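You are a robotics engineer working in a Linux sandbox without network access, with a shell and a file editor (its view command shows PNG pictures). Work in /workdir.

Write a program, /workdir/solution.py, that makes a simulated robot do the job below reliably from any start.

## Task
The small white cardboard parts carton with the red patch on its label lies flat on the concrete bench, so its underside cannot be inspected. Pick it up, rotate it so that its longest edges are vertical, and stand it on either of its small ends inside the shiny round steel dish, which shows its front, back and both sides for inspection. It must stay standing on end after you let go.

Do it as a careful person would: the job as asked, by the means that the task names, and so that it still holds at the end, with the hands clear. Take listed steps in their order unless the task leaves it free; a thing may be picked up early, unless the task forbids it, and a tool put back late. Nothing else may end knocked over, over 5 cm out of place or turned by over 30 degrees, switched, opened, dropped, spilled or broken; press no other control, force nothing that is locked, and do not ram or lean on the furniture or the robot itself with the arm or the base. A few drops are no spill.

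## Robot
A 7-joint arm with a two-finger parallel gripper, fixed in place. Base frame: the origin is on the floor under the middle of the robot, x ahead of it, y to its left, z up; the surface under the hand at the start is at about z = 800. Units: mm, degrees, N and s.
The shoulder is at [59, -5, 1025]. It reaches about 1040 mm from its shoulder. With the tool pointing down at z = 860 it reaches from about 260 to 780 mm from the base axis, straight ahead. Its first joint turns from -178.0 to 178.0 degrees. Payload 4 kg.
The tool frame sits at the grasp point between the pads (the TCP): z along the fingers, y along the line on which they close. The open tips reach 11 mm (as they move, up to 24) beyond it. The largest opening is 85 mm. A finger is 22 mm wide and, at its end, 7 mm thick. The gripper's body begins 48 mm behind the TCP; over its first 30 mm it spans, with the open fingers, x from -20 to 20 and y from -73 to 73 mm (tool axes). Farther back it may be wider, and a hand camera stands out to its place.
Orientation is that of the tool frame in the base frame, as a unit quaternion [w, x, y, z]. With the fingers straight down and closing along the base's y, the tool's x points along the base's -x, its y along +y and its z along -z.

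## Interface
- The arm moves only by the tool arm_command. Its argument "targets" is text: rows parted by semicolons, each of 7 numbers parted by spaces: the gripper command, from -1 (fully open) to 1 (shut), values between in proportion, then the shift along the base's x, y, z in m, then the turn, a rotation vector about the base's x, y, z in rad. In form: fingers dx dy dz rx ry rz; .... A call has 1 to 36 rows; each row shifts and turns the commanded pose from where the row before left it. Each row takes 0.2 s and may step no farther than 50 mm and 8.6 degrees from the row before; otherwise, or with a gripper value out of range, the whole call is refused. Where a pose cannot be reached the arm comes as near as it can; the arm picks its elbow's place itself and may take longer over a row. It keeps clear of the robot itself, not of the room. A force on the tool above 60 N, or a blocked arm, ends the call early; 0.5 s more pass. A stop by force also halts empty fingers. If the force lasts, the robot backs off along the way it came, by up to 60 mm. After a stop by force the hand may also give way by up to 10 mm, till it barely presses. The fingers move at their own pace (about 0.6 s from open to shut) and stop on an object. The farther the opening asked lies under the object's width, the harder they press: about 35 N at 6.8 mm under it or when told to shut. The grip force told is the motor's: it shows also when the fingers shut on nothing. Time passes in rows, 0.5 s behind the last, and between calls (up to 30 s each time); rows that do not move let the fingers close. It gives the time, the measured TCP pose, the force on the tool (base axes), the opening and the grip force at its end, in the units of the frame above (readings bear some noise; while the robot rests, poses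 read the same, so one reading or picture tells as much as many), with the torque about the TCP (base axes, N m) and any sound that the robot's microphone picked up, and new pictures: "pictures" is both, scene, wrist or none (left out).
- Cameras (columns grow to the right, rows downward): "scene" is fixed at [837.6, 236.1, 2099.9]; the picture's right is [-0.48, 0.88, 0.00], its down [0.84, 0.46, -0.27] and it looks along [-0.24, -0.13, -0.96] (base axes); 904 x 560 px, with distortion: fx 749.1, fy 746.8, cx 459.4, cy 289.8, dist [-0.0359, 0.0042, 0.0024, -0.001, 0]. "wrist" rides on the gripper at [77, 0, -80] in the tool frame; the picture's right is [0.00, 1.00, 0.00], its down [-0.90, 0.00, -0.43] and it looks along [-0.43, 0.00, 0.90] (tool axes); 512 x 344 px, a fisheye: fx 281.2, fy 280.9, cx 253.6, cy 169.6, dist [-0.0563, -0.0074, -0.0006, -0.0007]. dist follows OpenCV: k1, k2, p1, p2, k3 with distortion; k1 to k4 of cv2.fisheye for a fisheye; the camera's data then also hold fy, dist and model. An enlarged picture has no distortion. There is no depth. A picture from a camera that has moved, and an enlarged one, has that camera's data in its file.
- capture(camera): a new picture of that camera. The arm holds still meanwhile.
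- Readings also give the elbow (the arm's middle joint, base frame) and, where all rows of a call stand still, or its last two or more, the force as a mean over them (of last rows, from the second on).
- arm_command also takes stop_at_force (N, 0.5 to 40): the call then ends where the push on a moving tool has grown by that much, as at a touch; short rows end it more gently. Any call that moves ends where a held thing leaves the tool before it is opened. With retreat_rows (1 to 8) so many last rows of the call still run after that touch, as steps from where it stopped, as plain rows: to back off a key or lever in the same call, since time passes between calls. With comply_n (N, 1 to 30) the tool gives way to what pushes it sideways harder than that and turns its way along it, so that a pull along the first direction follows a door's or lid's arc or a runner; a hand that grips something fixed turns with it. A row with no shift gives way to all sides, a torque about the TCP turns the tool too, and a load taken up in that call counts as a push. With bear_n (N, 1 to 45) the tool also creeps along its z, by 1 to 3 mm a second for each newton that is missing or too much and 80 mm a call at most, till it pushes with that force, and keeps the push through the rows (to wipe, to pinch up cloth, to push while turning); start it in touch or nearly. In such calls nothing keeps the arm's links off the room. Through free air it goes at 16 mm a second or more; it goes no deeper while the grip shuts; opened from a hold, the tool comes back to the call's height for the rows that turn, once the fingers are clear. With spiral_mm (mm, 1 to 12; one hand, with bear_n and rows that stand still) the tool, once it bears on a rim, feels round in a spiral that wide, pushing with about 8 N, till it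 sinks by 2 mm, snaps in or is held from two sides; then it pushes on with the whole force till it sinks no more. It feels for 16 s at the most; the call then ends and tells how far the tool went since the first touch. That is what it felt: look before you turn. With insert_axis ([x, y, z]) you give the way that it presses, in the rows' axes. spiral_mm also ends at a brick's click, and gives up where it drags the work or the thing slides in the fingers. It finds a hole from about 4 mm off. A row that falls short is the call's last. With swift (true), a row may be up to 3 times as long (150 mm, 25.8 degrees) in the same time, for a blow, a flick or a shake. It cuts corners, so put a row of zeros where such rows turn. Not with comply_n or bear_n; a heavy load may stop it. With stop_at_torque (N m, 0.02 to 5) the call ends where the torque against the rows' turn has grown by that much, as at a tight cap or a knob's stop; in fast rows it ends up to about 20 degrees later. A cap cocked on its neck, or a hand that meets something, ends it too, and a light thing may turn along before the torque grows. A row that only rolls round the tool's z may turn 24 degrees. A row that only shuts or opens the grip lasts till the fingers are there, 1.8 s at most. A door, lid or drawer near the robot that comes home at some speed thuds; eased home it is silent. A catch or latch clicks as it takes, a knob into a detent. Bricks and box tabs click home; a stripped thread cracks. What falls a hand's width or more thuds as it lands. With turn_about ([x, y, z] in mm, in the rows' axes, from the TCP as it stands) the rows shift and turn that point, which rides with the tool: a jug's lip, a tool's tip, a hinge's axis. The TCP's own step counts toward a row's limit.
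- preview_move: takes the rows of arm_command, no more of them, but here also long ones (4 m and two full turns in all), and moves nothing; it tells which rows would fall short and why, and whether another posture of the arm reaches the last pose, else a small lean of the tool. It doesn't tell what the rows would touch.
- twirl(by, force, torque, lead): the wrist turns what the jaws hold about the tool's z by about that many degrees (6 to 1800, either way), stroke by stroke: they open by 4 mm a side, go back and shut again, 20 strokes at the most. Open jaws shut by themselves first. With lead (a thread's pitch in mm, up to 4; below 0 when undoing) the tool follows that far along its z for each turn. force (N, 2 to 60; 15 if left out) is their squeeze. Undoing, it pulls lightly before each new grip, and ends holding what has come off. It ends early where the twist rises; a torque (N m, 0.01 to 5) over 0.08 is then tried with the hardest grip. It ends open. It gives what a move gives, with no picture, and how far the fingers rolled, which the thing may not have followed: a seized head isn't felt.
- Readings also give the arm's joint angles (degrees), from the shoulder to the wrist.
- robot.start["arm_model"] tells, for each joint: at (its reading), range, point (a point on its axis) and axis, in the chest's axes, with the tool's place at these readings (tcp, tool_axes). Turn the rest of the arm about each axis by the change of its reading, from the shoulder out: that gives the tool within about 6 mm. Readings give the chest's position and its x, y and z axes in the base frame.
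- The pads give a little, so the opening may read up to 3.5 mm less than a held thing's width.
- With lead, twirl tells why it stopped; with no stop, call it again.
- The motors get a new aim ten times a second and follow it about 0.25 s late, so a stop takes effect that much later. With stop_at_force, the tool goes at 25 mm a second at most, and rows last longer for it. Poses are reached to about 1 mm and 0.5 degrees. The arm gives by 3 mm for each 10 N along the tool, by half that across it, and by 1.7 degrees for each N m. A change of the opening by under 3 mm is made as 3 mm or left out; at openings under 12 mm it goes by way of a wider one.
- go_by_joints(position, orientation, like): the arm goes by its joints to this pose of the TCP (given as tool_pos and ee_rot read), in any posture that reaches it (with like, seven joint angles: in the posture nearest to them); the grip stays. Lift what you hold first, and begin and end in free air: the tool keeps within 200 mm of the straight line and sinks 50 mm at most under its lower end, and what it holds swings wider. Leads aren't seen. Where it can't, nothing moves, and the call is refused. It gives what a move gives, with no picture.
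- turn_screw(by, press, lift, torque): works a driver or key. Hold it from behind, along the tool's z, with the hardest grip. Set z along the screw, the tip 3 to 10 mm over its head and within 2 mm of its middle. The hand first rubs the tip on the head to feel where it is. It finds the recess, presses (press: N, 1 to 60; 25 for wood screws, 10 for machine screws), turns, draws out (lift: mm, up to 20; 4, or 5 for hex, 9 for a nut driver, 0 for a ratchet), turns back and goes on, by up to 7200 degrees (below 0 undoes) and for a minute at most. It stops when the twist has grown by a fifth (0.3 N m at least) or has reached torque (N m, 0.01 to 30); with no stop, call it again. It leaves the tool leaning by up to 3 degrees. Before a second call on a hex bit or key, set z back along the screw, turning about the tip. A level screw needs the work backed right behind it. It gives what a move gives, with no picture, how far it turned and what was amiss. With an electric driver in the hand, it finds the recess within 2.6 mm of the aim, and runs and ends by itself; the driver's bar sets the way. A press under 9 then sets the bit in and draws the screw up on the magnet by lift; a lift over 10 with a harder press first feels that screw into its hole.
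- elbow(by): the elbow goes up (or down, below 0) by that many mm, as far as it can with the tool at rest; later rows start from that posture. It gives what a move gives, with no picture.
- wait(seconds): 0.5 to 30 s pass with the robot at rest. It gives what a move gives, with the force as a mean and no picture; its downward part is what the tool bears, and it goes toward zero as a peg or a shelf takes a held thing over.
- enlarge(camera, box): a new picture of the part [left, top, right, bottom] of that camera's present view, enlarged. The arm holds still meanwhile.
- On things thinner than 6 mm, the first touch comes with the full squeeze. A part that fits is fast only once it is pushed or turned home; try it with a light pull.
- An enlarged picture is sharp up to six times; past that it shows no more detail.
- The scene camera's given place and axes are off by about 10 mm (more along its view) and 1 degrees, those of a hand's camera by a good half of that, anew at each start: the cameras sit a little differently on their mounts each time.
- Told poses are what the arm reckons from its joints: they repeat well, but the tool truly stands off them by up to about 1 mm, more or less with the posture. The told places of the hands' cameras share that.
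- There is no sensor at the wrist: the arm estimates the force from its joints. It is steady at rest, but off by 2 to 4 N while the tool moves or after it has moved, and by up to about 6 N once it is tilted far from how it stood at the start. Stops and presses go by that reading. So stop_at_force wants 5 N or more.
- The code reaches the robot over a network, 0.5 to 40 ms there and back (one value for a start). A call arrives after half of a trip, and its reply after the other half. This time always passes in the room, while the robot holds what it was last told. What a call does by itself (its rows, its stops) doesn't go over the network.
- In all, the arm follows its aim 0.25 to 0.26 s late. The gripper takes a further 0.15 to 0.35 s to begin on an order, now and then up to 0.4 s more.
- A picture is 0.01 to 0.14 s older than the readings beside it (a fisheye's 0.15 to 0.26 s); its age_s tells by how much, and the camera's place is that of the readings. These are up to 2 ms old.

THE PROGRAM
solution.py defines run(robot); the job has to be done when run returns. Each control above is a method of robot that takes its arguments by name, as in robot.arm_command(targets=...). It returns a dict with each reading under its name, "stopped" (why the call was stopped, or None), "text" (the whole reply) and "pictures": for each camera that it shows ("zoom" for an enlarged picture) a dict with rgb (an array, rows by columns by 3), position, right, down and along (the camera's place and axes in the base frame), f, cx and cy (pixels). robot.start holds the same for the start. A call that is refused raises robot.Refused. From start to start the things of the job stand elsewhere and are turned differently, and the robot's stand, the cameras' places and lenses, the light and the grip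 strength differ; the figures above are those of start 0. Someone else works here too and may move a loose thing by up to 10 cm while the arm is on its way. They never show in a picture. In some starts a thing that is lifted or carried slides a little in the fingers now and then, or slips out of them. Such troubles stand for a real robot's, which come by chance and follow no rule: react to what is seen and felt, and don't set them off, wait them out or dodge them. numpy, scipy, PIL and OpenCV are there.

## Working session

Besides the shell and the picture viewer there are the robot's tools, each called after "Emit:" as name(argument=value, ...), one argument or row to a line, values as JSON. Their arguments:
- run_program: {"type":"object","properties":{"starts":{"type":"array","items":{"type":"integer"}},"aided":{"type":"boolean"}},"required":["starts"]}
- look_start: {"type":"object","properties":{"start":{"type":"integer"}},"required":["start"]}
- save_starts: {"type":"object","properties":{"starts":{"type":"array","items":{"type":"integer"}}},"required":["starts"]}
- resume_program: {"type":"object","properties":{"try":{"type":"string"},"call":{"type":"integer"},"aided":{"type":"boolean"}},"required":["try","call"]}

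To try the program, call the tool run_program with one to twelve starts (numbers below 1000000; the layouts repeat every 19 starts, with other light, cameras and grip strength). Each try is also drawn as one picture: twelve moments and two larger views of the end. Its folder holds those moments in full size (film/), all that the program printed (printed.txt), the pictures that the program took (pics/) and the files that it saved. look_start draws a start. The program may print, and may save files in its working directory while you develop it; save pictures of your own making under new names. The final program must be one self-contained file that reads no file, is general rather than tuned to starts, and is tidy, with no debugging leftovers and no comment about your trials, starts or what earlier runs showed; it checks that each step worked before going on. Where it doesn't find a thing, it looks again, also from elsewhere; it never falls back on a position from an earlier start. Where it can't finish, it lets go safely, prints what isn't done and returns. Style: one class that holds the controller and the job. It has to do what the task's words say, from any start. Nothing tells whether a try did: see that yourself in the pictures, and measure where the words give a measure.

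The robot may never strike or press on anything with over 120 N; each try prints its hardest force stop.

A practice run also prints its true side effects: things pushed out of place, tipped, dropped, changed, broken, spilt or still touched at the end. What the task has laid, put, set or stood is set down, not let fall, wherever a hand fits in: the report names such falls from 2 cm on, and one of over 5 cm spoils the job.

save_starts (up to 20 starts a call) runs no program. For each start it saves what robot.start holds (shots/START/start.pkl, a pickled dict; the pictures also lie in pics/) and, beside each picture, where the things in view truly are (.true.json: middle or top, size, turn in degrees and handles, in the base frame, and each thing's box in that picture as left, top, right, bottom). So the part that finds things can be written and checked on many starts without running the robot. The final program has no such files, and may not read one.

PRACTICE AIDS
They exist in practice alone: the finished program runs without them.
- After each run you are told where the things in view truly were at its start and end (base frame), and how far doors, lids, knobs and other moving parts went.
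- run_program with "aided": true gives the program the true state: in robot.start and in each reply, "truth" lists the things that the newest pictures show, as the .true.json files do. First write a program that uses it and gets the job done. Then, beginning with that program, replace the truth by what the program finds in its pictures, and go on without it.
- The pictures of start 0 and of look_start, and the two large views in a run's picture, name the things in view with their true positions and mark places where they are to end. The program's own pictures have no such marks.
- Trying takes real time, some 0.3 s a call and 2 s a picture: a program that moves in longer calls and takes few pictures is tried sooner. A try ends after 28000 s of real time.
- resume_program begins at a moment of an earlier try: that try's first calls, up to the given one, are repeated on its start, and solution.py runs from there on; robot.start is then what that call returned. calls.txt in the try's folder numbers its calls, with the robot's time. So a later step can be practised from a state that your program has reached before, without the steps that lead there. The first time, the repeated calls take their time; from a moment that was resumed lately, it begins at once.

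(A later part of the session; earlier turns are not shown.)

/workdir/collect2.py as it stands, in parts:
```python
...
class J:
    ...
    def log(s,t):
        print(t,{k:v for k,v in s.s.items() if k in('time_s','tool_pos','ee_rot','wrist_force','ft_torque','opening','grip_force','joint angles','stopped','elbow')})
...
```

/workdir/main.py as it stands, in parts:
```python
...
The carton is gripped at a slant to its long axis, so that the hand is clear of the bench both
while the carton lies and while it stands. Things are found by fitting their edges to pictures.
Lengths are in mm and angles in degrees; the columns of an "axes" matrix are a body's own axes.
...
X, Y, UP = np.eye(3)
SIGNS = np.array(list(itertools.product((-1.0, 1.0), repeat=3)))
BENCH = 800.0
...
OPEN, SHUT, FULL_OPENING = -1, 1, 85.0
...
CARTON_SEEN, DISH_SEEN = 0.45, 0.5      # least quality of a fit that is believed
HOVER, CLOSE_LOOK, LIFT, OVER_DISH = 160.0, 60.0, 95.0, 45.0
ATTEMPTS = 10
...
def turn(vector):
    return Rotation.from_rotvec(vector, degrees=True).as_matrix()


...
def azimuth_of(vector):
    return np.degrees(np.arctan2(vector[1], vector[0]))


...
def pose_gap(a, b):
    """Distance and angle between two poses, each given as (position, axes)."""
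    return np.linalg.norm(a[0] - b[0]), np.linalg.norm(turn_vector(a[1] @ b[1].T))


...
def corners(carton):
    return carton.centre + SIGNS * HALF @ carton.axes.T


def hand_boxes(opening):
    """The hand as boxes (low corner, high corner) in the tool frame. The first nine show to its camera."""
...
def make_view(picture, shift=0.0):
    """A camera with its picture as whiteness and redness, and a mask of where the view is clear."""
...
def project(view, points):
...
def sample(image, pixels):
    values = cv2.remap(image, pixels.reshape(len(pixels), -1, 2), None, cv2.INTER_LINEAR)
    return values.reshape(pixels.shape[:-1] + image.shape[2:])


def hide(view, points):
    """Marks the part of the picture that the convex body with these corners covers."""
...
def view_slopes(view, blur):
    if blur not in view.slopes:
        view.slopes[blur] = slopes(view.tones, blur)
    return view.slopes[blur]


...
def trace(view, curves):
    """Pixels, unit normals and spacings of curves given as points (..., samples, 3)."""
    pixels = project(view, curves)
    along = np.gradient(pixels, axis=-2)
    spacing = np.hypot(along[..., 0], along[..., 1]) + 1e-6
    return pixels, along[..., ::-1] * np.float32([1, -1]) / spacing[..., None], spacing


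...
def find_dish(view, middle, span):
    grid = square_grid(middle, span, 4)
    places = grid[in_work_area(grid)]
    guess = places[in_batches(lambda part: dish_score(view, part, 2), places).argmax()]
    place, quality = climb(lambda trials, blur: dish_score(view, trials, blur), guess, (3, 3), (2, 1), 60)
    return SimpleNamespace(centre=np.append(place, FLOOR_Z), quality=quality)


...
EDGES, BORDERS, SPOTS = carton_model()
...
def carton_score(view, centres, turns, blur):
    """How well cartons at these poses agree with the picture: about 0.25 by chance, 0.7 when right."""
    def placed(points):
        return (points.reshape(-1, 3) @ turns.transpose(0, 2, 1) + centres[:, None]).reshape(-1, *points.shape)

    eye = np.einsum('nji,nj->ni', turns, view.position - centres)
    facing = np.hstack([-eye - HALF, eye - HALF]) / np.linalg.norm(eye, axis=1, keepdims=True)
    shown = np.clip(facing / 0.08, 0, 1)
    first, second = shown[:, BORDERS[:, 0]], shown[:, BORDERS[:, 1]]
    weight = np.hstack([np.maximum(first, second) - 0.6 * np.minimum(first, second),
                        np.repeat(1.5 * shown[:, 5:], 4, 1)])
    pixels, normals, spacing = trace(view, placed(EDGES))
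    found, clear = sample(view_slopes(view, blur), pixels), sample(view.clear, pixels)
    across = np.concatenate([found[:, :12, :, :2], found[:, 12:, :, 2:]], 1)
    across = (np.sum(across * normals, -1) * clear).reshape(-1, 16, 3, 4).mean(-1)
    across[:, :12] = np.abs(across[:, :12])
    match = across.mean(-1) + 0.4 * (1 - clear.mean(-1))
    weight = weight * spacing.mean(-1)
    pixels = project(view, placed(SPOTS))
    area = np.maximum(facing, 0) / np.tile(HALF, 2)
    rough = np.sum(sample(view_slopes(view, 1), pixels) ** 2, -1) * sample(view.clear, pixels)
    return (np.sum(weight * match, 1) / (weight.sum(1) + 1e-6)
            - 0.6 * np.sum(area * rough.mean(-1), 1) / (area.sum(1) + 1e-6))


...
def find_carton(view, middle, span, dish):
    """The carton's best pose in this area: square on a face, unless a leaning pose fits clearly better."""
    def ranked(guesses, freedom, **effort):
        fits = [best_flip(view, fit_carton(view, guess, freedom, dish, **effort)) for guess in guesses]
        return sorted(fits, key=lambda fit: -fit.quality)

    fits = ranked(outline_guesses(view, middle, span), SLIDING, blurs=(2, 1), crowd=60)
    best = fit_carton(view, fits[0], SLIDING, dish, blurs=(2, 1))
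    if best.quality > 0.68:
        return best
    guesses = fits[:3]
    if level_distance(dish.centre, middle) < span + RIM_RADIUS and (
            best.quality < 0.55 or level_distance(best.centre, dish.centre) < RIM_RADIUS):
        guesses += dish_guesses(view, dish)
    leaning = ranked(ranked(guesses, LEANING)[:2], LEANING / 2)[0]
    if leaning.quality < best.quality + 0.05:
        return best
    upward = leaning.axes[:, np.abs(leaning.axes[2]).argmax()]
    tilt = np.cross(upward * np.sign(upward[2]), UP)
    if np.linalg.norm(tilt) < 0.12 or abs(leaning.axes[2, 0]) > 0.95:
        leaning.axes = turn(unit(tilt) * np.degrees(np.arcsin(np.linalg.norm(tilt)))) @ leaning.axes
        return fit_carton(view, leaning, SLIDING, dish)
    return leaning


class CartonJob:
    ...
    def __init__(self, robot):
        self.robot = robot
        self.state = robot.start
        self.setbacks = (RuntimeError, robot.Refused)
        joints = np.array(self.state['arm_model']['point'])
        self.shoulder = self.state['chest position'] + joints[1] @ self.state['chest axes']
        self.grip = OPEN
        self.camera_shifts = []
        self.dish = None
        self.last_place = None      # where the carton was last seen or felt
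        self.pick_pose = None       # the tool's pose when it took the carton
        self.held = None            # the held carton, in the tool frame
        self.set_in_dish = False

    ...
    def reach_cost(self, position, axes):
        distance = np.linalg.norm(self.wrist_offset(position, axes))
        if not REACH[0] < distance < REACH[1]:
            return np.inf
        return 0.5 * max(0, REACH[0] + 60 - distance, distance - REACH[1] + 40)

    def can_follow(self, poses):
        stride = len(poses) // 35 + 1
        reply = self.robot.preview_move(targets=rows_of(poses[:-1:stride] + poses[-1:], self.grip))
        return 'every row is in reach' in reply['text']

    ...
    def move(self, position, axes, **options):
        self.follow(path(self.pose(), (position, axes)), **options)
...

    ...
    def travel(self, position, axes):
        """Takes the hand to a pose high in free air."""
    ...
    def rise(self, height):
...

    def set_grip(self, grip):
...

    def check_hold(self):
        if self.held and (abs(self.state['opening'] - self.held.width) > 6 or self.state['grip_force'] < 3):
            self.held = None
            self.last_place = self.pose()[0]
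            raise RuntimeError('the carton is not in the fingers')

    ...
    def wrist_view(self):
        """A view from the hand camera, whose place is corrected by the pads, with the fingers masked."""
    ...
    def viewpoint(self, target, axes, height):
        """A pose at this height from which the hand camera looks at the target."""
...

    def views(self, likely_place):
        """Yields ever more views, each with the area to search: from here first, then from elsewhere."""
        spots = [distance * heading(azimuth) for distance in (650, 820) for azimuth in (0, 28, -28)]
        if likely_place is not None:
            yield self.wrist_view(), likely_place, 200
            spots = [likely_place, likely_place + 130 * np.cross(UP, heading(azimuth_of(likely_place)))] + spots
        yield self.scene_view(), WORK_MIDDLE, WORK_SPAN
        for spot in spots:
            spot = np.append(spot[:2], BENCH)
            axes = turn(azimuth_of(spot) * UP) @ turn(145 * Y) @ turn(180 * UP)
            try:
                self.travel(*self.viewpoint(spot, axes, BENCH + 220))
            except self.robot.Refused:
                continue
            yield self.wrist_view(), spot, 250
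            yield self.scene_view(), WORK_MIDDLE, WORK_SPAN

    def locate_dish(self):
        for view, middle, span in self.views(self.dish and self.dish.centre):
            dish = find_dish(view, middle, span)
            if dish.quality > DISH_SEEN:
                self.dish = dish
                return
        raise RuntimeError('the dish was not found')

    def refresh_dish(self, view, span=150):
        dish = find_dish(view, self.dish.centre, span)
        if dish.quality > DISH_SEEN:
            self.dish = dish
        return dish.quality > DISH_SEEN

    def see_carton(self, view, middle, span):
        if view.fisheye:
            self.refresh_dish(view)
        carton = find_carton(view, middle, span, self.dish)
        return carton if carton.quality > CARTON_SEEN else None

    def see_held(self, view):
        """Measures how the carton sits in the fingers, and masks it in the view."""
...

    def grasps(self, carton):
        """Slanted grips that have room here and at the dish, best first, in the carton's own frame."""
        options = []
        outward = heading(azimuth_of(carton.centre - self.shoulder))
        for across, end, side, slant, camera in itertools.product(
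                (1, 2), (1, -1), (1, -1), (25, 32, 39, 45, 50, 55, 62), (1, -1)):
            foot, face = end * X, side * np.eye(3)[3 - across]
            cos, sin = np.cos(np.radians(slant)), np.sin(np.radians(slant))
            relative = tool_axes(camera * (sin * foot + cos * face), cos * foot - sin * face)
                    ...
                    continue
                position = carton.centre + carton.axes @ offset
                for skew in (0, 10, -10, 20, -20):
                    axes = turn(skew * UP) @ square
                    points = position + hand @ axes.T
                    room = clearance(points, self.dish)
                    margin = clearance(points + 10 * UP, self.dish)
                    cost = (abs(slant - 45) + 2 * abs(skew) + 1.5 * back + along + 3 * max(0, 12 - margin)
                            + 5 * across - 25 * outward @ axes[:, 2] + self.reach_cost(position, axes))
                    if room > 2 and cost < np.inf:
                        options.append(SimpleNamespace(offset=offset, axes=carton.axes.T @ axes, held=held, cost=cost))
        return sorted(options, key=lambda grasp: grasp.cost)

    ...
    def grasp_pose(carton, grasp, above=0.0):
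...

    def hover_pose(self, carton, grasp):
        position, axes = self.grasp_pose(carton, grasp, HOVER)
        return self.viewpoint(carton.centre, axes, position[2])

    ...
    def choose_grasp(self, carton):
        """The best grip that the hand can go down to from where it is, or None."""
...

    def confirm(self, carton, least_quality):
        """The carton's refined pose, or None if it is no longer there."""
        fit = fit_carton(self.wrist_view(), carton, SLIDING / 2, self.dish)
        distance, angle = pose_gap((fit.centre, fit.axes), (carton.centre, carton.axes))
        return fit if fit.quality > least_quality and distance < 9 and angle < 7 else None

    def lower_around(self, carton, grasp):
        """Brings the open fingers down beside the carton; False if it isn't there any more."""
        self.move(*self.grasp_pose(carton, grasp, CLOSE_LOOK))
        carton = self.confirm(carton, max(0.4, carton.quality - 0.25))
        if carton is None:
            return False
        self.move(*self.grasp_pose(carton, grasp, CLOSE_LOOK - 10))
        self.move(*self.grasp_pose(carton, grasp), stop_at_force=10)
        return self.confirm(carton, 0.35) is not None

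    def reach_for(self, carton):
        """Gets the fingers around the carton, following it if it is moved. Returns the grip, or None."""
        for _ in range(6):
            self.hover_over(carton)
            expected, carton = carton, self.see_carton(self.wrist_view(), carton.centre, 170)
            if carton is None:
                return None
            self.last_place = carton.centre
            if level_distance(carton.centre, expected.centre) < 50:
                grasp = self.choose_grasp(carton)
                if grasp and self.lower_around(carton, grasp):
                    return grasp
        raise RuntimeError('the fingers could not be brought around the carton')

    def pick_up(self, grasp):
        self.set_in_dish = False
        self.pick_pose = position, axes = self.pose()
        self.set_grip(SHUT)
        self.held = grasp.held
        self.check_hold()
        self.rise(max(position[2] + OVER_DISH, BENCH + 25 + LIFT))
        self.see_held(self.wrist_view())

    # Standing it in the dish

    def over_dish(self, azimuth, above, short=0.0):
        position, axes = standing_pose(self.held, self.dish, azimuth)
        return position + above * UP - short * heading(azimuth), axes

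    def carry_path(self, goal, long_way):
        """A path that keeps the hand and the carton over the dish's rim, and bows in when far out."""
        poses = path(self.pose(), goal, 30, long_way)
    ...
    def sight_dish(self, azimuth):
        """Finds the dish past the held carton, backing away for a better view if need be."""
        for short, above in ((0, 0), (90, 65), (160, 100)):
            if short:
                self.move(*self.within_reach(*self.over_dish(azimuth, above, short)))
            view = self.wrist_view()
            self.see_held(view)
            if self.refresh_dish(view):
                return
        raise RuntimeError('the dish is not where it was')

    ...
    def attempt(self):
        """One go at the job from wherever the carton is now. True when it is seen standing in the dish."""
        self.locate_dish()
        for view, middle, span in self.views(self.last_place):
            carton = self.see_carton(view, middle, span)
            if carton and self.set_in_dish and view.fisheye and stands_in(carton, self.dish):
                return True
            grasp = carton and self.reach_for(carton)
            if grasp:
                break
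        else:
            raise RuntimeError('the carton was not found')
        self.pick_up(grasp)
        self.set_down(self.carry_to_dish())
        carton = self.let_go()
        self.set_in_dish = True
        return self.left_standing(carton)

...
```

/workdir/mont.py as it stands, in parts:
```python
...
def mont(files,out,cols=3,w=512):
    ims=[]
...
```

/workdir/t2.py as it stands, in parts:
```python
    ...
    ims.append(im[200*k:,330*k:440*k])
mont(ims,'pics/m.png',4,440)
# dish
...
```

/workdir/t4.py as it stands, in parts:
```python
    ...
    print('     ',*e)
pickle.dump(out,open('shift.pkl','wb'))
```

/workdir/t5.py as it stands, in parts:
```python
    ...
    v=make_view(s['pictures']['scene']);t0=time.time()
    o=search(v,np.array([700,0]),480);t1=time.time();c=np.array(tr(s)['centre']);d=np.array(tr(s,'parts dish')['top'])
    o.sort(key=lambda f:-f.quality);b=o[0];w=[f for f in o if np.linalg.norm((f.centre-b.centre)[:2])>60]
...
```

```bash
cd /workdir; python - <<'E'
s=open('main.py').read()
def rep(a,b):
    global s
    assert s.count(a)==1,(s.count(a),a)
    s=s.replace(a,b)
def between(a,b,new):
    global s
    i=s.index(a);j=s.index(b,i);s=s[:i]+new+s[j:]
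rep('''        if self.held and (abs(self.state['opening'] - self.held.width) > 6 or self.state['grip_force'] < 3):''','''        if self.held and (self.state['opening'] < 20 or self.state['grip_force'] < 3):''')
rep('''    def views(self, likely_place):''','''    def lookout(self, spot):
        axes = turn(azimuth_of(spot) * UP) @ turn(145 * Y) @ turn(180 * UP)
        return self.viewpoint(np.append(spot[:2], BENCH), axes, BENCH + 220)

    def views(self, likely_place=None):''')
rep('''            spot = np.append(spot[:2], BENCH)
            axes = turn(azimuth_of(spot) * UP) @ turn(145 * Y) @ turn(180 * UP)
            try:
                self.travel(*self.viewpoint(spot, axes, BENCH + 220))
''','''            try:
                self.travel(*self.lookout(spot))
''')
rep('''self.views(self.dish and self.dish.centre)''','''self.views()''')
between('    def refresh_dish','    def see_carton','''    def refresh_dish(self, view, span=150, least_quality=DISH_SEEN):
        dish = find_dish(view, self.dish.centre, span)
        if dish.quality > least_quality:
            self.dish = dish
        return dish.quality > least_quality

''')
rep('''            self.refresh_dish(view)
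        carton =''','''            self.refresh_dish(view, least_quality=DISH_SEEN + 0.05)
        carton =''')
between('    def hover_pose','    def confirm','''    def choose_grasp(self, carton, barred):
        """The best grip whose orientation isn't barred, or None."""
        here = self.pose()
        for grasp in self.grasps(carton, here[1]):
            if all(pose_gap(self.grasp_pose(carton, grasp), pose)[1] > 9 for pose in barred):
                return grasp
        return None

    def hover_pose(self, carton, grasp):
        position, axes = self.grasp_pose(carton, grasp, HOVER)
        return self.viewpoint(carton.centre, axes, position[2])

''')
rep('def grasps(self, carton):','def grasps(self, carton, present_axes):')
rep('''                            + 5 * across - 25 * outward @ axes[:, 2] + self.reach_cost(position, axes))''','''                            + 5 * across - 25 * outward @ axes[:, 2] - 3 * present_axes[:, 2] @ axes[:, 2]
                            + self.reach_cost(position, axes))''')
between('    def lower_around','    # Standing it in the dish','''    def lower_around(self, carton, grasp):
        """Brings the open fingers down beside the carton. Returns it as seen there, or None if it is gone."""
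        self.move(*self.grasp_pose(carton, grasp, CLOSE_LOOK))
        carton = self.confirm(carton, max(0.4, carton.quality - 0.25))
        if carton is None:
            return None
        self.move(*self.grasp_pose(carton, grasp, CLOSE_LOOK - 10))
        self.move(*self.grasp_pose(carton, grasp), stop_at_force=10)
        return self.confirm(carton, 0.35)

    def take(self, carton):
        """Goes to the carton, follows it if it is moved, and grips it. False if it isn't seen there."""
        barred, measured = [], False
        for _ in range(12):
            grasp = self.choose_grasp(carton, barred)
            hover = self.hover_pose(carton, grasp) if grasp else self.lookout(carton.centre)
            distance, angle = pose_gap(self.pose(), hover)
            if not measured or distance > 60 or angle > 25:
                try:
                    self.travel(*hover)
                except self.robot.Refused:
                    barred.append(hover)
                    continue
                carton = self.see_carton(self.wrist_view(), carton.centre, 170)
                if carton is None:
                    return False
                self.last_place, measured = carton.centre, True
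            elif grasp is None:
                raise RuntimeError('there is no room or reach to grip the carton')
            elif not self.can_follow([self.pose(), self.grasp_pose(carton, grasp, CLOSE_LOOK),
                                      self.grasp_pose(carton, grasp)]):
                barred.append(hover)
            elif seen := self.lower_around(carton, grasp):
                self.close_on(seen, grasp)
                return True
            else:
                measured = False
        raise RuntimeError('the fingers could not be brought around the carton')

    def close_on(self, carton, grasp):
        self.set_in_dish = False
        self.pick_pose = position, axes = self.pose()
        self.set_grip(SHUT)
        if abs(self.state['opening'] - grasp.held.width) > 5:
            raise RuntimeError('the fingers did not close flat on the carton')
        self.held = grasp.held
        self.held.centre = (carton.centre - position) @ axes * [1, 0, 1]
        self.check_hold()

    def lift(self):
        self.rise(max(self.pose()[0][2] + OVER_DISH, BENCH + LIFT))
        self.see_held(self.wrist_view())

''')
rep('160.0, 60.0, 95.0, 45.0','160.0, 60.0, 120.0, 45.0')
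rep('''        raise RuntimeError('the dish is not where it was')''','''        self.dish = None
        raise RuntimeError('the dish is not where it was')''')
rep('''        self.locate_dish()
        for view''','''        if self.dish is None:
            self.locate_dish()
        for view''')
rep('''            grasp = carton and self.reach_for(carton)
            if grasp:
                break''','''            if carton and self.take(carton):
                break''')
rep('self.pick_up(grasp)','self.lift()')
open('main.py','w').write(s)
E
cat > data.py <<'E'
import pickle,glob,json,numpy as np,cv2,time
from main import *
def pose(s):
    w,x,y,z=s['ee_rot'];return np.array(s['tool_pos']),Rotation.from_quat([x,y,z,w]).as_matrix()
def tr(s,name='carton'):
    c=[x for x in s['truth'] if name in x['name']];return c[0] if c else None
def logs(pat):
    for d in sorted(glob.glob(f'runs/{pat}/log.pkl')): yield d.split('/')[1],pickle.load(open(d,'rb'))
def draw(im,view,c,R,col=(0,255,0),k=1):
    for i,e in enumerate(EDGES):
        if i>=12 and R[:,2]@(view.position-c)<17: continue
        for q in project(view,e@R.T+c): cv2.circle(im,tuple(((q+.5)*k-.5).round().astype(int).tolist()),1,col if i<12 else (255,0,0),-1)
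def wview(s,off=np.zeros(3),mask=True):
    p,R=pose(s);v=make_view(s['pictures']['wrist'],R@off)
    if mask:
        for lo,hi in hand_boxes(s['opening'])[:9]: hide(v,((lo+hi)/2+SIGNS*(hi-lo)/2)@R.T+p)
    return v
def tilt(A): return np.degrees(np.arccos(min(1,np.abs(A[2]).max())))
NS=SimpleNamespace
E
cat > t6.py <<'E'
from data import *
from mont import mont
SH=pickle.load(open('shift.pkl','rb'));ims=[]
for name,L in logs('00[45]*'):
    S=dict(L)
    if name not in SH: continue
    d=NS(centre=np.array(tr(S['start'],'parts dish')['top']));line=[]
    for k in ('hover','v0','v1','v2','park'):
        if k not in S or not tr(S[k]): continue
        s=S[k];t=tr(s);c=np.array(t['centre'])
        v=make_view(s['pictures']['scene']) if k=='park' else wview(s,SH[name])
        t0=time.time();b=find_carton(v,c+[20,30,0],170,d)
        e=np.linalg.norm(b.centre-c)
        line.append(f"{k}:{e:.0f} {b.quality:.2f} t{tilt(b.axes):.0f} {time.time()-t0:.0f}s"+('!!' if e>(40 if k=='park' else 7) else ''))
        if e>(40 if k=='park' else 7) or b.quality<.5 or tilt(b.axes)>1:
            im=s['pictures']['scene' if k=='park' else 'wrist']['rgb'][...,::-1].copy();draw(im,v,b.centre,b.axes);cv2.putText(im,name+k,(4,16),0,.6,(0,255,255),2);ims.append(im)
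    print(name[4:],*line,flush=True)
mont(ims,'pics/m.png',4,448)
E
python t6.py
```

```text
start1 hover:1 0.50 t0 1s
start10 hover:1 0.74 t0 1s
start11 hover:1 0.75 t0 1s
start12 hover:3 0.74 t0 1s
start3 hover:2 0.76 t0 1s
start4 hover:2 0.71 t0 1s
start5 hover:1 0.71 t0 1s
start6 hover:1 0.74 t0 1s
start7 hover:2 0.77 t0 1s
start8 hover:2 0.83 t0 1s
start9 hover:1 0.83 t0 1s
start20 hover:1 0.78 t0 1s v0:0 0.86 t0 1s v1:2 0.64 t0 1s v2:0 0.61 t0 1s park:16 0.70 t0 1s
start21 hover:3 0.71 t0 1s v0:4 0.68 t0 1s v1:4 0.68 t0 1s v2:5 0.70 t0 1s park:18 0.75 t0 1s
start22 hover:1 0.76 t0 1s v0:1 0.86 t0 1s v1:1 0.73 t0 1s v2:1 0.74 t0 1s park:7 0.72 t0 1s
start24 hover:3 0.68 t0 1s v0:8 0.69 t7 1s!! v1:5 0.60 t0 1s v2:2 0.69 t0 1s park:8 0.74 t0 1s
start25 hover:4 0.66 t0 1s v0:4 0.70 t0 1s v1:5 0.67 t0 1s v2:3 0.67 t0 1s park:13 0.70 t7 1s
start26 hover:4 0.72 t0 1s v0:4 0.55 t0 3s v1:4 0.55 t0 3s v2:5 0.47 t0 3s park:15 0.62 t0 3s
start27 hover:1 0.79 t0 1s v0:1 0.61 t0 2s v1:24 0.31 t24 3s!! v2:1 0.63 t0 2s park:12 0.69 t0 1s
start28 hover:2 0.72 t0 1s v0:3 0.69 t0 1s v1:3 0.67 t0 1s v2:4 0.67 t0 1s park:6 0.69 t0 1s
start29 hover:1 0.85 t0 1s v0:2 0.44 t0 3s v1:2 0.53 t0 3s v2:2 0.59 t0 3s park:31 0.56 t0 3s
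start30 hover:2 0.73 t0 1s v0:3 0.66 t0 1s v1:3 0.65 t0 1s v2:4 0.60 t0 1s park:14 0.80 t0 1s
start33 hover:1 0.77 t0 1s v0:1 0.71 t14 1s v1:2 0.70 t16 3s v2:3 0.79 t15 1s park:6 0.73 t15 3s
start34 hover:3 0.72 t0 1s v0:2 0.69 t0 1s v1:3 0.72 t0 1s v2:2 0.62 t0 1s park:11 0.72 t0 1s
```

View /workdir/pics/m.png

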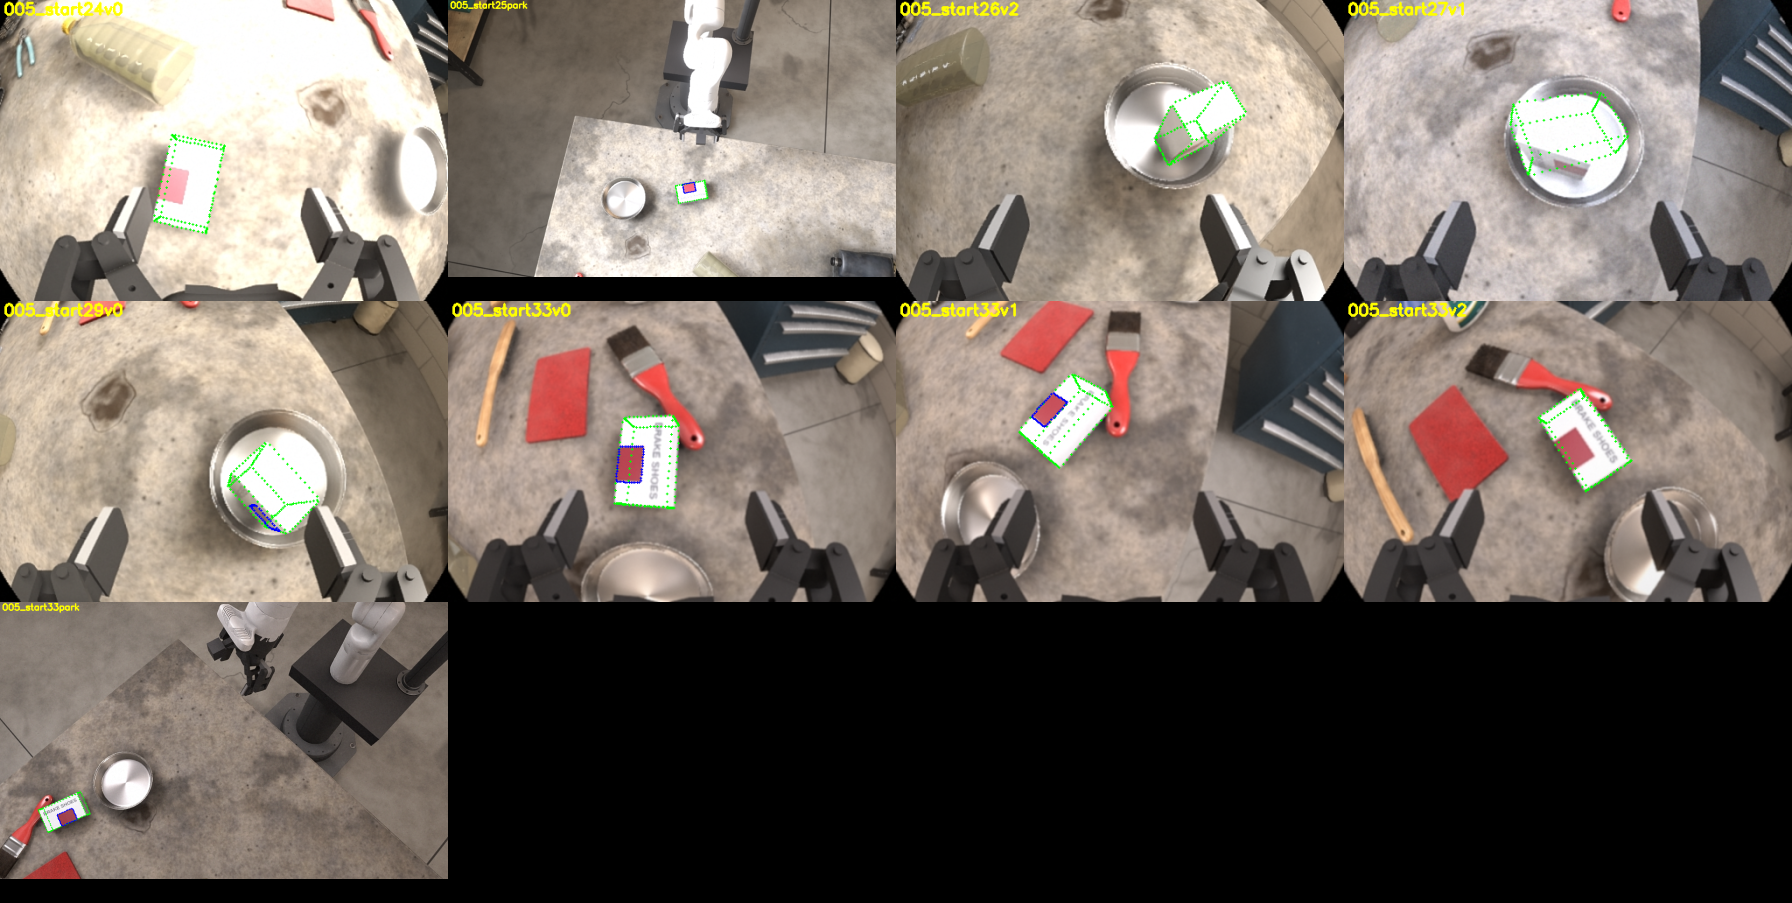

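```bash
cd /workdir; python - <<'E'
s=open('main.py').read()
def rep(a,b):
    global s
    assert s.count(a)==1,(s.count(a),a)
    s=s.replace(a,b)
rep('''    rough = np.sum(sample(view_slopes(view, 1), pixels) ** 2, -1) * sample(view.clear, pixels)
''','''    red = np.clip(sample(view.tones, pixels)[..., 1] / 0.15 - 1.6, 0, 1)
    blemish = (np.sum(sample(view_slopes(view, 1), pixels) ** 2, -1) + red) * sample(view.clear, pixels)
''')
rep('rough.mean(-1)','blemish.mean(-1)')
rep('np.linalg.norm(tilt) < 0.12','np.linalg.norm(tilt) < 0.15')
open('main.py','w').write(s)
E
cat > dev.py <<'E'


# ---------------- development wrapper
import pickle, time as _time
LOG = []
_job = [None]
def _truth(name='carton'):
    t = [x for x in _job[0].state.get('truth', []) if name in x['name']]
    return t[0] if t else None
def _desc(c):
    if c is None: return 'None'
    t = _truth()
    e = f" err{np.round(c.centre - t['centre']).astype(int).tolist()}" if t else ''
    return f"{np.round(c.centre).astype(int).tolist()} q{getattr(c, 'quality', 0):.2f} tilt{np.degrees(np.arccos(min(1, np.abs(c.axes[2]).max()))):.0f} up{np.abs(c.axes[2]).argmax()}{e}"
_f = open('dev.txt', 'w')
def say(*a):
    print(f"{_job[0].state['time_s']:.0f}", *a, file=_f, flush=True)
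_fc, _fd = find_carton, find_dish
def find_carton(view, *a):
    r = _fc(view, *a); say('find', 'W' if view.fisheye else 'S', _desc(r)); return r
def find_dish(view, *a):
    r = _fd(view, *a); t = _truth('parts dish')
    say('dish', 'W' if view.fisheye else 'S', r.centre[:2].round(), f'q{r.quality:.2f}', t and 'top' in t and (r.centre - t['top'])[:2].round()); return r
_fit = fit_carton
def fit_carton(view, carton, freedom, dish=None, **k):
    import sys
    r = _fit(view, carton, freedom, dish, **k); who = sys._getframe(1).f_code.co_name
    if who in ('confirm', 'see_held', 'left_standing'):
        d, a = pose_gap((r.centre, r.axes), (carton.centre, carton.axes)); say(who, _desc(r), f'moved {d:.1f} {a:.1f}')
    return r
class Dev(CartonJob):
    def picture(self, camera):
        p = super().picture(camera); LOG.append((camera, self.state)); return p
    def follow(self, poses, **o):
        try: r = super().follow(poses, **o)
        finally:
            if self.state['stopped']: say('STOP', self.state['stopped'][:60], self.state['tool_pos'], self.state['wrist_force'], self.state['opening'])
        return r
    def swing_to(self, p, a):
        try: super().swing_to(p, a)
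        except self.robot.Refused as e: say('REFUSED', p.round(), str(e)[:100]); raise
        say('swing', p.round(), np.round(self.state['joint angles']))
    def can_follow(self, poses):
        r = super().can_follow(poses)
        if not r: say('preview no', len(poses))
        return r
    def close_on(self, c, g):
        z = self.pose()[1][:, 2]
        try: super().close_on(c, g)
        finally: say('grip', self.state['opening'], self.state['grip_force'], f'cost {g.cost:.0f} el {np.degrees(np.arcsin(-z[2])):.0f} az {azimuth_of(z):.0f} skew {pose_gap((0*X, g.axes), (0*X, g.held.axes.T))[1]:.0f}', np.round(self.state['joint angles']))
    def carry_to_dish(self):
        r = super().carry_to_dish(); say('carried az', round(r - azimuth_of(self.dish.centre - self.shoulder)), np.round(self.state['joint angles'])); return r
    def let_go(self):
        p, a = self.pose(); say('let go; foot z', (corners(SimpleNamespace(centre=p + a @ self.held.centre, axes=a @ self.held.axes))[:, 2].min()).round(1), self.state['wrist_force']); return super().let_go()
    def attempt(self):
        try: return super().attempt()
        except self.setbacks as e: say('SETBACK', e); raise
#EXTRA
def run(robot):
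    _job[0] = job = Dev(robot)
    try: job.run()
    finally:
        say('END'); pickle.dump(LOG, open('log.pkl', 'wb'))
E
cat main.py dev.py > solution.py; python -c "import solution"; python t6.py | grep -E '!!|t[1-9]'; rm -f dev.txt
```

```text
start1 hover:1 0.47 t0 1s
start10 hover:1 0.59 t0 1s
start11 hover:1 0.61 t0 1s
start12 hover:3 0.59 t0 1s
start3 hover:2 0.61 t0 1s
start4 hover:2 0.56 t0 1s
start5 hover:1 0.59 t0 1s
start6 hover:1 0.60 t0 1s
start7 hover:2 0.62 t0 1s
start8 hover:2 0.69 t0 1s
start9 hover:1 0.68 t0 1s
start20 hover:1 0.64 t0 1s v0:0 0.86 t0 1s v1:2 0.62 t0 1s v2:0 0.61 t0 1s park:16 0.70 t0 1s
start21 hover:3 0.57 t0 1s v0:4 0.53 t0 3s v1:4 0.55 t0 3s v2:5 0.55 t0 1s park:18 0.60 t0 1s
start22 hover:1 0.61 t0 1s v0:1 0.86 t0 1s v1:1 0.73 t0 1s v2:1 0.66 t0 1s park:7 0.72 t0 1s
start24 hover:3 0.64 t0 1s v0:3 0.48 t0 1s v1:5 0.48 t0 1s v2:2 0.59 t0 1s park:8 0.60 t0 1s
start25 hover:4 0.52 t0 1s v0:4 0.56 t0 1s v1:5 0.53 t0 1s v2:3 0.53 t0 1s park:50 0.15 t0 1s!!
start26 hover:4 0.57 t0 1s v0:4 0.55 t0 3s v1:4 0.55 t0 3s v2:5 0.47 t0 3s park:15 0.62 t0 3s
start27 hover:1 0.64 t0 1s v0:1 0.61 t0 3s v1:24 0.31 t24 3s!! v2:1 0.63 t0 3s park:12 0.69 t0 1s
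start28 hover:2 0.66 t0 1s v0:3 0.59 t0 1s v1:3 0.54 t0 1s v2:4 0.64 t0 1s park:55 0.40 t0 1s!!
start29 hover:1 0.70 t0 1s v0:2 0.44 t0 3s v1:2 0.53 t0 3s v2:35 0.60 t30 3s!! park:31 0.56 t0 3s
start30 hover:2 0.59 t0 1s v0:3 0.52 t0 3s v1:3 0.50 t0 3s v2:4 0.46 t0 3s park:14 0.65 t0 1s
start33 hover:1 0.62 t0 1s v0:18 0.53 t0 3s!! v1:2 0.60 t17 3s v2:3 0.59 t10 3s park:6 0.59 t15 3s
start34 hover:3 0.57 t0 1s v0:2 0.54 t0 1s v1:3 0.57 t0 1s v2:2 0.62 t0 1s park:11 0.58 t0 1s
```

Emit:
run_program(
  starts=[0,13,15],
  aided=true,
)

```text
start 0: the program ran to its end; ended at 50 s after 28 calls; force stops 0; side effects: none; picture: runs/009_start0/film.png
truly, at the start (base frame, mm): white parts carton middle [751.0, 336.0, 817.0], turned 81.0 degrees; parts dish top [601.0, -84.0, 814.0], turned 51.0 degrees; steel parts dish middle [601.0, -84.0, 821.0], turned 51.0 degrees
truly, at the end (base frame, mm): white parts carton middle [601.0, -84.0, 864.0], turned 93.0 degrees; parts dish top [601.0, -84.0, 814.0], turned 51.0 degrees; steel parts dish middle [601.0, -84.0, 821.0], turned 51.0 degrees
Done: the carton stands on end in the dish.

start 13: the program ran to its end; ended at 243 s after 131 calls; force stops 0; side effects: parts dish was pushed out of place; picture: runs/009_start13/film.png
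truly, at the start (base frame, mm): white parts carton middle [791.0, 327.0, 817.0], turned -39.0 degrees; parts dish top [704.0, -276.0, 814.0], turned 93.0 degrees
truly, at the end (base frame, mm): white parts carton middle [504.0, -281.0, 864.0], turned 93.0 degrees; parts dish top [503.0, -285.0, 814.0], turned 94.0 degrees; steel parts dish middle [503.0, -285.0, 821.0], turned 94.0 degrees
Setback: the carton did not come to rest on the floor of the dish.
Done: the carton stands on end in the dish.

start 15: the program ran to its end; ended at 1019 s after 382 calls; force stops 0; side effects: none; picture: runs/009_start15/film.png
truly, at the start (base frame, mm): white parts carton middle [461.0, 218.0, 817.0], turned 55.0 degrees; parts dish top [754.0, -233.0, 814.0], turned 31.0 degrees
truly, at the end (base frame, mm): white parts carton middle [754.0, -232.0, 864.0], turned -128.0 degrees; steel parts dish middle [754.0, -233.0, 821.0], turned 31.0 degrees; petrol bottle middle [882.0, 229.0, 843.0], turned 149.0 degrees; scouring pad middle [1070.0, -120.0, 805.0]; paint brush middle [1030.0, -260.0, 808.0], turned 5.0 degrees
truly, parts that move: engine degreaser bottle trigger turns from 0 (shut) to 20 (open) degrees: -0 at the start, -0 to -0 on the way, -0 at the end
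Setback: the carton is not in the fingers.
Setback: the carton was not found.
Setback: the carton was not found.
Setback: the carton was not found.
Setback: the carton was not found.
Setback: the carton was not found.
Done: the carton stands on end in the dish.
```

```bash
cd /workdir; cat runs/009_start0/dev.txt; echo; cat runs/009_start13/dev.txt | head -70; echo; head -30 runs/009_start15/dev.txt; cat > t7.py <<'E'
from data import *
SH=pickle.load(open('shift.pkl','rb'))
for name,L in list(logs('004*'))[:4]:
    s=dict(L)['hover'];v=wview(s,SH[name]);t=tr(s);c=np.array(t['centre']);A=turn(UP*t['yaw'])
    f=fit_carton(v,NS(centre=c,axes=A),SLIDING/3)
    print(name,carton_score(v,np.tile(f.centre,(4,1)),f.axes@FLIPS,1).round(2))
    for F in FLIPS[[0,3]]:
        px,n,sp=trace(v,(EDGES[12:]@(f.axes@F).T+f.centre)[None]);print(np.sum(sample(view_slopes(v,1),px)[...,2:]*n,-1).mean(-1).round(2), sample(v.tones,project(v,(SPOTS[5]@(f.axes@F).T+f.centre)[None]))[0,:,1].round(2))
E
python t7.py
```

```text
1 dish S [616. -91.] q0.79 [15. -7.]
3 find S [763, 291, 850] q0.56 tilt0 up0 err[12, -45, 33]
10 swing [ 665.  308. 1025.] [ 41.  34.  -1.  80.  51.  47. -82.]
10 dish W [602. -85.] q0.84 [ 1. -1.]
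10 find W [752, 335, 818] q0.57 tilt0 up2 err[1, -1, 0]
20 swing [737. 239. 986.] [-16.  63. -59.  49.  10.  64.  67.]
21 dish W [ 453. -234.] q0.00 [-148. -150.]
21 find W [751, 338, 818] q0.59 tilt0 up2 err[0, 2, 0]
24 confirm [751, 337, 818] q0.57 tilt0 up2 err[0, 1, 0] moved 1.1 0.1
28 confirm [751, 336, 818] q0.45 tilt0 up2 err[0, 0, 0] moved 0.8 0.3
30 grip 59.8 34.4 cost -8 el 45 az 81 skew 0 [ -7.  77. -55.  50.  12.  49.  70.]
32 see_held [751, 337, 910] q0.46 tilt2 up2 err[1, 1, -2] moved 1.8 2.5
37 carried az 35 [-81.  62. -81. 118.  76.  23. 169.]
37 see_held [573, -98, 909] q0.45 tilt2 up0 err[2, 2, -1] moved 1.8 2.0
37 dish W [599. -84.] q0.72 [-2.  0.]
39 see_held [600, -83, 909] q0.46 tilt2 up0 err[2, 2, -1] moved 1.7 2.4
39 dish W [599. -84.] q0.74 [-2. -0.]
44 STOP stopped in row 17: the force on the tool changed by as much  [589.0, -89.4, 873.3] [-3.2, 0.4, 1.5] 59.8
44 let go; foot z 814.5 [-3.2, 0.4, 1.5]
48 left_standing [599, -83, 864] q0.45 tilt0 up0 err[-2, 1, 0] moved 1.0 0.5
48 dish W [597. -84.] q0.66 [-4. -0.]
50 END

1 dish S [ 712. -283.] q0.61 [ 8. -7.]
2 find S [800, 319, 818] q0.64 tilt0 up2 err[9, -8, 0]
18 swing [715. 365. 986.] [ 44.  56.  -5.  44.  50.  73. -87.]
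18 dish W [ 701. -162.] q0.54 [ -3. 114.]
18 find W [793, 328, 818] q0.52 tilt0 up2 err[2, 1, 1]
22 confirm [792, 327, 818] q0.66 tilt0 up2 err[1, 0, 1] moved 1.2 0.1
26 confirm [791, 327, 818] q0.47 tilt0 up2 err[0, 0, 1] moved 0.5 0.0
28 grip 60.5 22.2 cost 16 el 45 az -28 skew 10 [ 38.  71.  -4.  41.  53.  60. -91.]
30 see_held [788, 328, 914] q0.44 tilt1 up2 err[-3, 0, 5] moved 4.5 1.7
35 carried az 25 [ -64.   48.  -45.   94.   16.   11. -152.]
36 see_held [676, -287, 913] q0.34 tilt1 up0 err[-3, -2, 4] moved 4.6 1.6
36 dish W [ 704. -275.] q0.78 [-0.  1.]
38 see_held [706, -277, 912] q0.28 tilt8 up0 err[1, -1, 3] moved 3.7 7.9
38 dish W [ 703. -277.] q0.74 [-1. -1.]
43 STOP stopped in row 18: the force on the tool changed by as much  [696.7, -277.5, 871.7] [1.1, 0.1, 2.5] 60.5
43 let go; foot z 814.5 [1.1, 0.1, 2.5]
46 left_standing [703, -277, 864] q0.37 tilt0 up0 err[-3, 0, 0] moved 1.3 7.2
50 dish W [ 702. -276.] q0.48 [-2.  0.]
50 find W [765, -272, 853] q0.54 tilt28 up2 err[59, 5, -11]
62 swing [ 735. -263. 1028.] [-27.  51. -10.  33.   1.  80.  23.]
63 dish W [ 706. -271.] q0.65 [2. 5.]
63 find W [707, -276, 864] q0.63 tilt0 up0 err[1, 1, 0]
69 dish W [ 702. -274.] q0.61 [-2.  2.]
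69 find W [730, -275, 867] q0.70 tilt26 up0 err[24, 2, 3]
81 swing [ 640. -173. 1040.] [ 46.  47.  76.  93. -10.  37. -85.]
82 dish W [ 706. -276.] q0.63 [2. 0.]
82 find W [709, -279, 864] q0.55 tilt0 up0 err[3, -2, 0]
94 swing [ 612. -283. 1032.] [-39.  24.   3.  96. -56.  38.  83.]
95 dish W [ 702. -277.] q0.62 [-2. -1.]
95 find W [730, -275, 867] q0.66 tilt26 up0 err[24, 2, 3]
107 swing [ 640. -173. 1040.] [ 46.  47.  76.  93. -10.  36. -84.]
108 dish W [ 706. -276.] q0.60 [2. 0.]
108 find W [709, -279, 864] q0.57 tilt0 up0 err[3, -2, 0]
120 swing [ 612. -283. 1032.] [-37.  24.   6.  97. -57.  38.  84.]
121 dish W [ 703. -271.] q0.65 [-1.  5.]
121 find W [707, -276, 864] q0.59 tilt0 up0 err[1, 1, 0]
126 confirm [707, -273, 864] q0.36 tilt0 up0 err[1, 4, 0] moved 3.1 0.1
129 dish W [ 703. -272.] q0.61 [-1.  4.]
129 find W [730, -275, 867] q0.67 tilt27 up0 err[24, 2, 3]
142 swing [ 640. -173. 1040.] [ 47.  48.  77.  93. -11.  36. -84.]
142 dish W [ 705. -276.] q0.62 [1. 0.]
142 find W [709, -279, 864] q0.57 tilt0 up0 err[3, -2, 0]
155 swing [ 612. -282. 1032.] [-38.  24.   5.  96. -56.  38.  83.]
155 dish W [ 703. -271.] q0.64 [-1.  5.]
155 find W [707, -276, 864] q0.60 tilt0 up0 err[1, 1, 0]
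161 confirm [706, -272, 864] q0.41 tilt0 up0 err[0, 5, 0] moved 4.1 0.2
165 confirm [706, -277, 864] q0.62 tilt0 up0 err[0, 0, 0] moved 5.7 0.5
167 grip 59.8 22.6 cost -14 el 45 az 2 skew 0 [-41.  45. -12.  94. -77.  18. 108.]
168 see_held [706, -273, 909] q0.28 tilt5 up0 err[-5, -1, 45] moved 3.0 4.8
170 carried az 25 [-42.  37.  -9.  98. -71.  23. 102.]
170 see_held [678, -274, 912] q0.29 tilt1 up0 err[4, -3, 48] moved 9.7 1.2
170 dish W [ 703. -278.] q0.64 [-1. -2.]
172 see_held [703, -279, 908] q0.29 tilt4 up0 err[-3, 0, 44] moved 3.7 4.2
172 dish W [ 705. -269.] q0.43 [1. 7.]
174 see_held [622, -284, 915] q0.37 tilt1 up0 err[-2, -2, 39] moved 10.7 0.5
174 dish W [ 668. -276.] q0.68 [2. 6.]
175 see_held [622, -283, 917] q0.36 tilt1 up0 err[-2, -1, 41] moved 9.2 0.5
175 dish W [ 667. -277.] q0.68 [1. 5.]
177 see_held [661, -277, 915] q0.29 tilt2 up0 err[-15, -1, 50] moved 7.3 1.7
177 dish W [ 668. -284.] q0.47 [ 2. -2.]
179 see_held [586, -281, 920] q0.39 tilt2 up0 err[-1, 0, 40] moved 11.1 1.5
179 dish W [ 633. -273.] q0.67 [1. 6.]
180 see_held [583, -281, 920] q0.38 tilt1 up0 err[-4, 0, 41] moved 8.7 1.9
180 dish W [ 633. -274.] q0.67 [1. 5.]
182 see_held [627, -274, 915] q0.30 tilt1 up0 err[-12, -1, 50] moved 6.3 0.8
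182 dish W [ 631. -281.] q0.51 [-1. -2.]
184 STOP stopped in row 3: the force on the tool changed by as much a [624.5, -278.7, 919.2] [1.4, -1.3, 1.4] 59.8
185 see_held [633, -279, 912] q0.29 tilt1 up0 err[-4, 2, 48] moved 2.6 1.6
185 dish W [ 654. -287.] q0.43 [22. -8.]
187 see_held [547, -286, 921] q0.38 tilt2 up0 err[0, 0, 40] moved 8.5 2.2

1 dish S [ 734. -226.] q0.77 [-20.   7.]
2 find S [445, 230, 818] q0.59 tilt0 up2 err[-16, 12, 0]
2 REFUSED [446. 261. 986.] it found no way there; nothing moved
15 swing [420. 196. 987.] [-27.   8. -47. 120. -19.  32.  50.]
16 dish W [ 705. -137.] q0.28 [-49.  96.]
16 find W [458, 222, 818] q0.53 tilt0 up2 err[-3, 4, 0]
19 confirm [461, 220, 818] q0.54 tilt0 up2 err[0, 2, 0] moved 3.8 0.4
23 confirm [460, 218, 818] q0.49 tilt0 up2 err[-1, 0, 0] moved 1.2 0.2
25 grip 60.1 41.1 cost 16 el 50 az 55 skew 0 [-26.  48. -51. 135. -16. -20.  66.]
27 see_held [471, 218, 915] q0.40 tilt6 up2 err[0, -2, 3] moved 3.1 6.1
31 STOP stopped in row 15: the held thing left the tool; the command [634.8, -112.8, 923.9] [0.1, 2.8, -0.6] 49.1
31 SETBACK the carton is not in the fingers
34 dish W [ 751. -232.] q0.61 [-3.  1.]
34 find W [705, -30, 818] q0.41 tilt0 up2 err[-4, -4, 0]
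38 find S [693, -19, 818] q0.59 tilt0 up2 err[-16, 7, 0]
52 swing [613.  35. 986.] [ 62.  32.  58. 109.  18.  22. -65.]
53 dish W [ 756. -232.] q0.64 [2. 1.]
53 find W [712, -28, 831] q0.62 tilt15 up2 err[3, -2, 14]
58 confirm [718, -35, 831] q0.32 tilt15 up2 err[9, -9, 14] moved 8.7 1.2
61 dish W [ 757. -233.] q0.69 [ 3. -0.]
61 find W [721, -32, 818] q0.50 tilt0 up2 err[12, -6, 0]
66 confirm [712, -29, 818] q0.46 tilt0 up2 err[3, -3, 0] moved 8.9 0.3
70 confirm [713, -29, 818] q0.48 tilt0 up2 err[4, -3, 0] moved 0.4 0.1
72 grip 60.3 41.1 cost -13 el 45 az -32 skew 0 [ 38.  54.  44. 104.  14.  -0. -65.]
74 see_held [710, -27, 914] q0.42 tilt9 up2 err[1, -1, 3] moved 4.4 9.3
79 carried az 25 [ -48.   45.  -28.   89.  -31.   16. -112.]
80 see_held [721, -239, 915] q0.31 tilt2 up0 err[-5, -1, 13] moved 6.2 1.9
80 dish W [ 751. -234.] q0.70 [-3. -1.]
81 see_held [750, -236, 902] q0.36 tilt11 up0 err[-4, -1, 0] moved 7.5 10.7
81 dish W [ 753. -234.] q0.61 [-1. -1.]
004_start1 [0.46 0.42 0.42 0.24]
[[0.55 0.29 0.65 0.73]] [ 0.    0.    0.    0.   -0.    0.   -0.   -0.    0.29  0.28  0.28  0.24
  0.    0.   -0.    0.  ]
[[ 0.02  0.   -0.47  0.  ]] [ 0. -0.  0. -0.  0.  0.  0.  0.  0.  0.  0.  0.  0.  0. -0.  0.]
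004_start10 [0.56 0.52 0.52 0.33]
[[0.66 0.65 0.72 0.78]] [ 0.    0.   -0.    0.    0.    0.   -0.    0.    0.47  0.48  0.47  0.47
  0.   -0.    0.   -0.  ]
[[ 0.17  0.01 -0.53  0.  ]] [-0.   -0.02 -0.02  0.    0.   -0.03 -0.03  0.01  0.   -0.04 -0.03  0.
 -0.   -0.03 -0.02 -0.  ]
004_start11 [0.6  0.56 0.56 0.28]
[[0.76 0.75 0.85 0.81]] [ 0.    0.    0.    0.   -0.    0.    0.    0.    0.59  0.6   0.65  0.71
  0.    0.    0.   -0.  ]
[[-0.42 -0.   -0.61  0.01]] [ 0.  0.  0.  0. -0.  0. -0.  0.  0.  0. -0.  0.  0.  0.  0. -0.]
004_start12 [0.59 0.56 0.56 0.28]
[[0.75 0.66 0.83 0.83]] [ 0.   -0.    0.   -0.    0.   -0.    0.    0.    0.72  0.7   0.69  0.66
 -0.   -0.   -0.    0.  ]
[[-0.54 -0.04 -0.6  -0.05]] [ 0.    0.    0.02  0.    0.    0.03  0.03  0.   -0.    0.03  0.04  0.
  0.    0.03  0.03 -0.  ]
```

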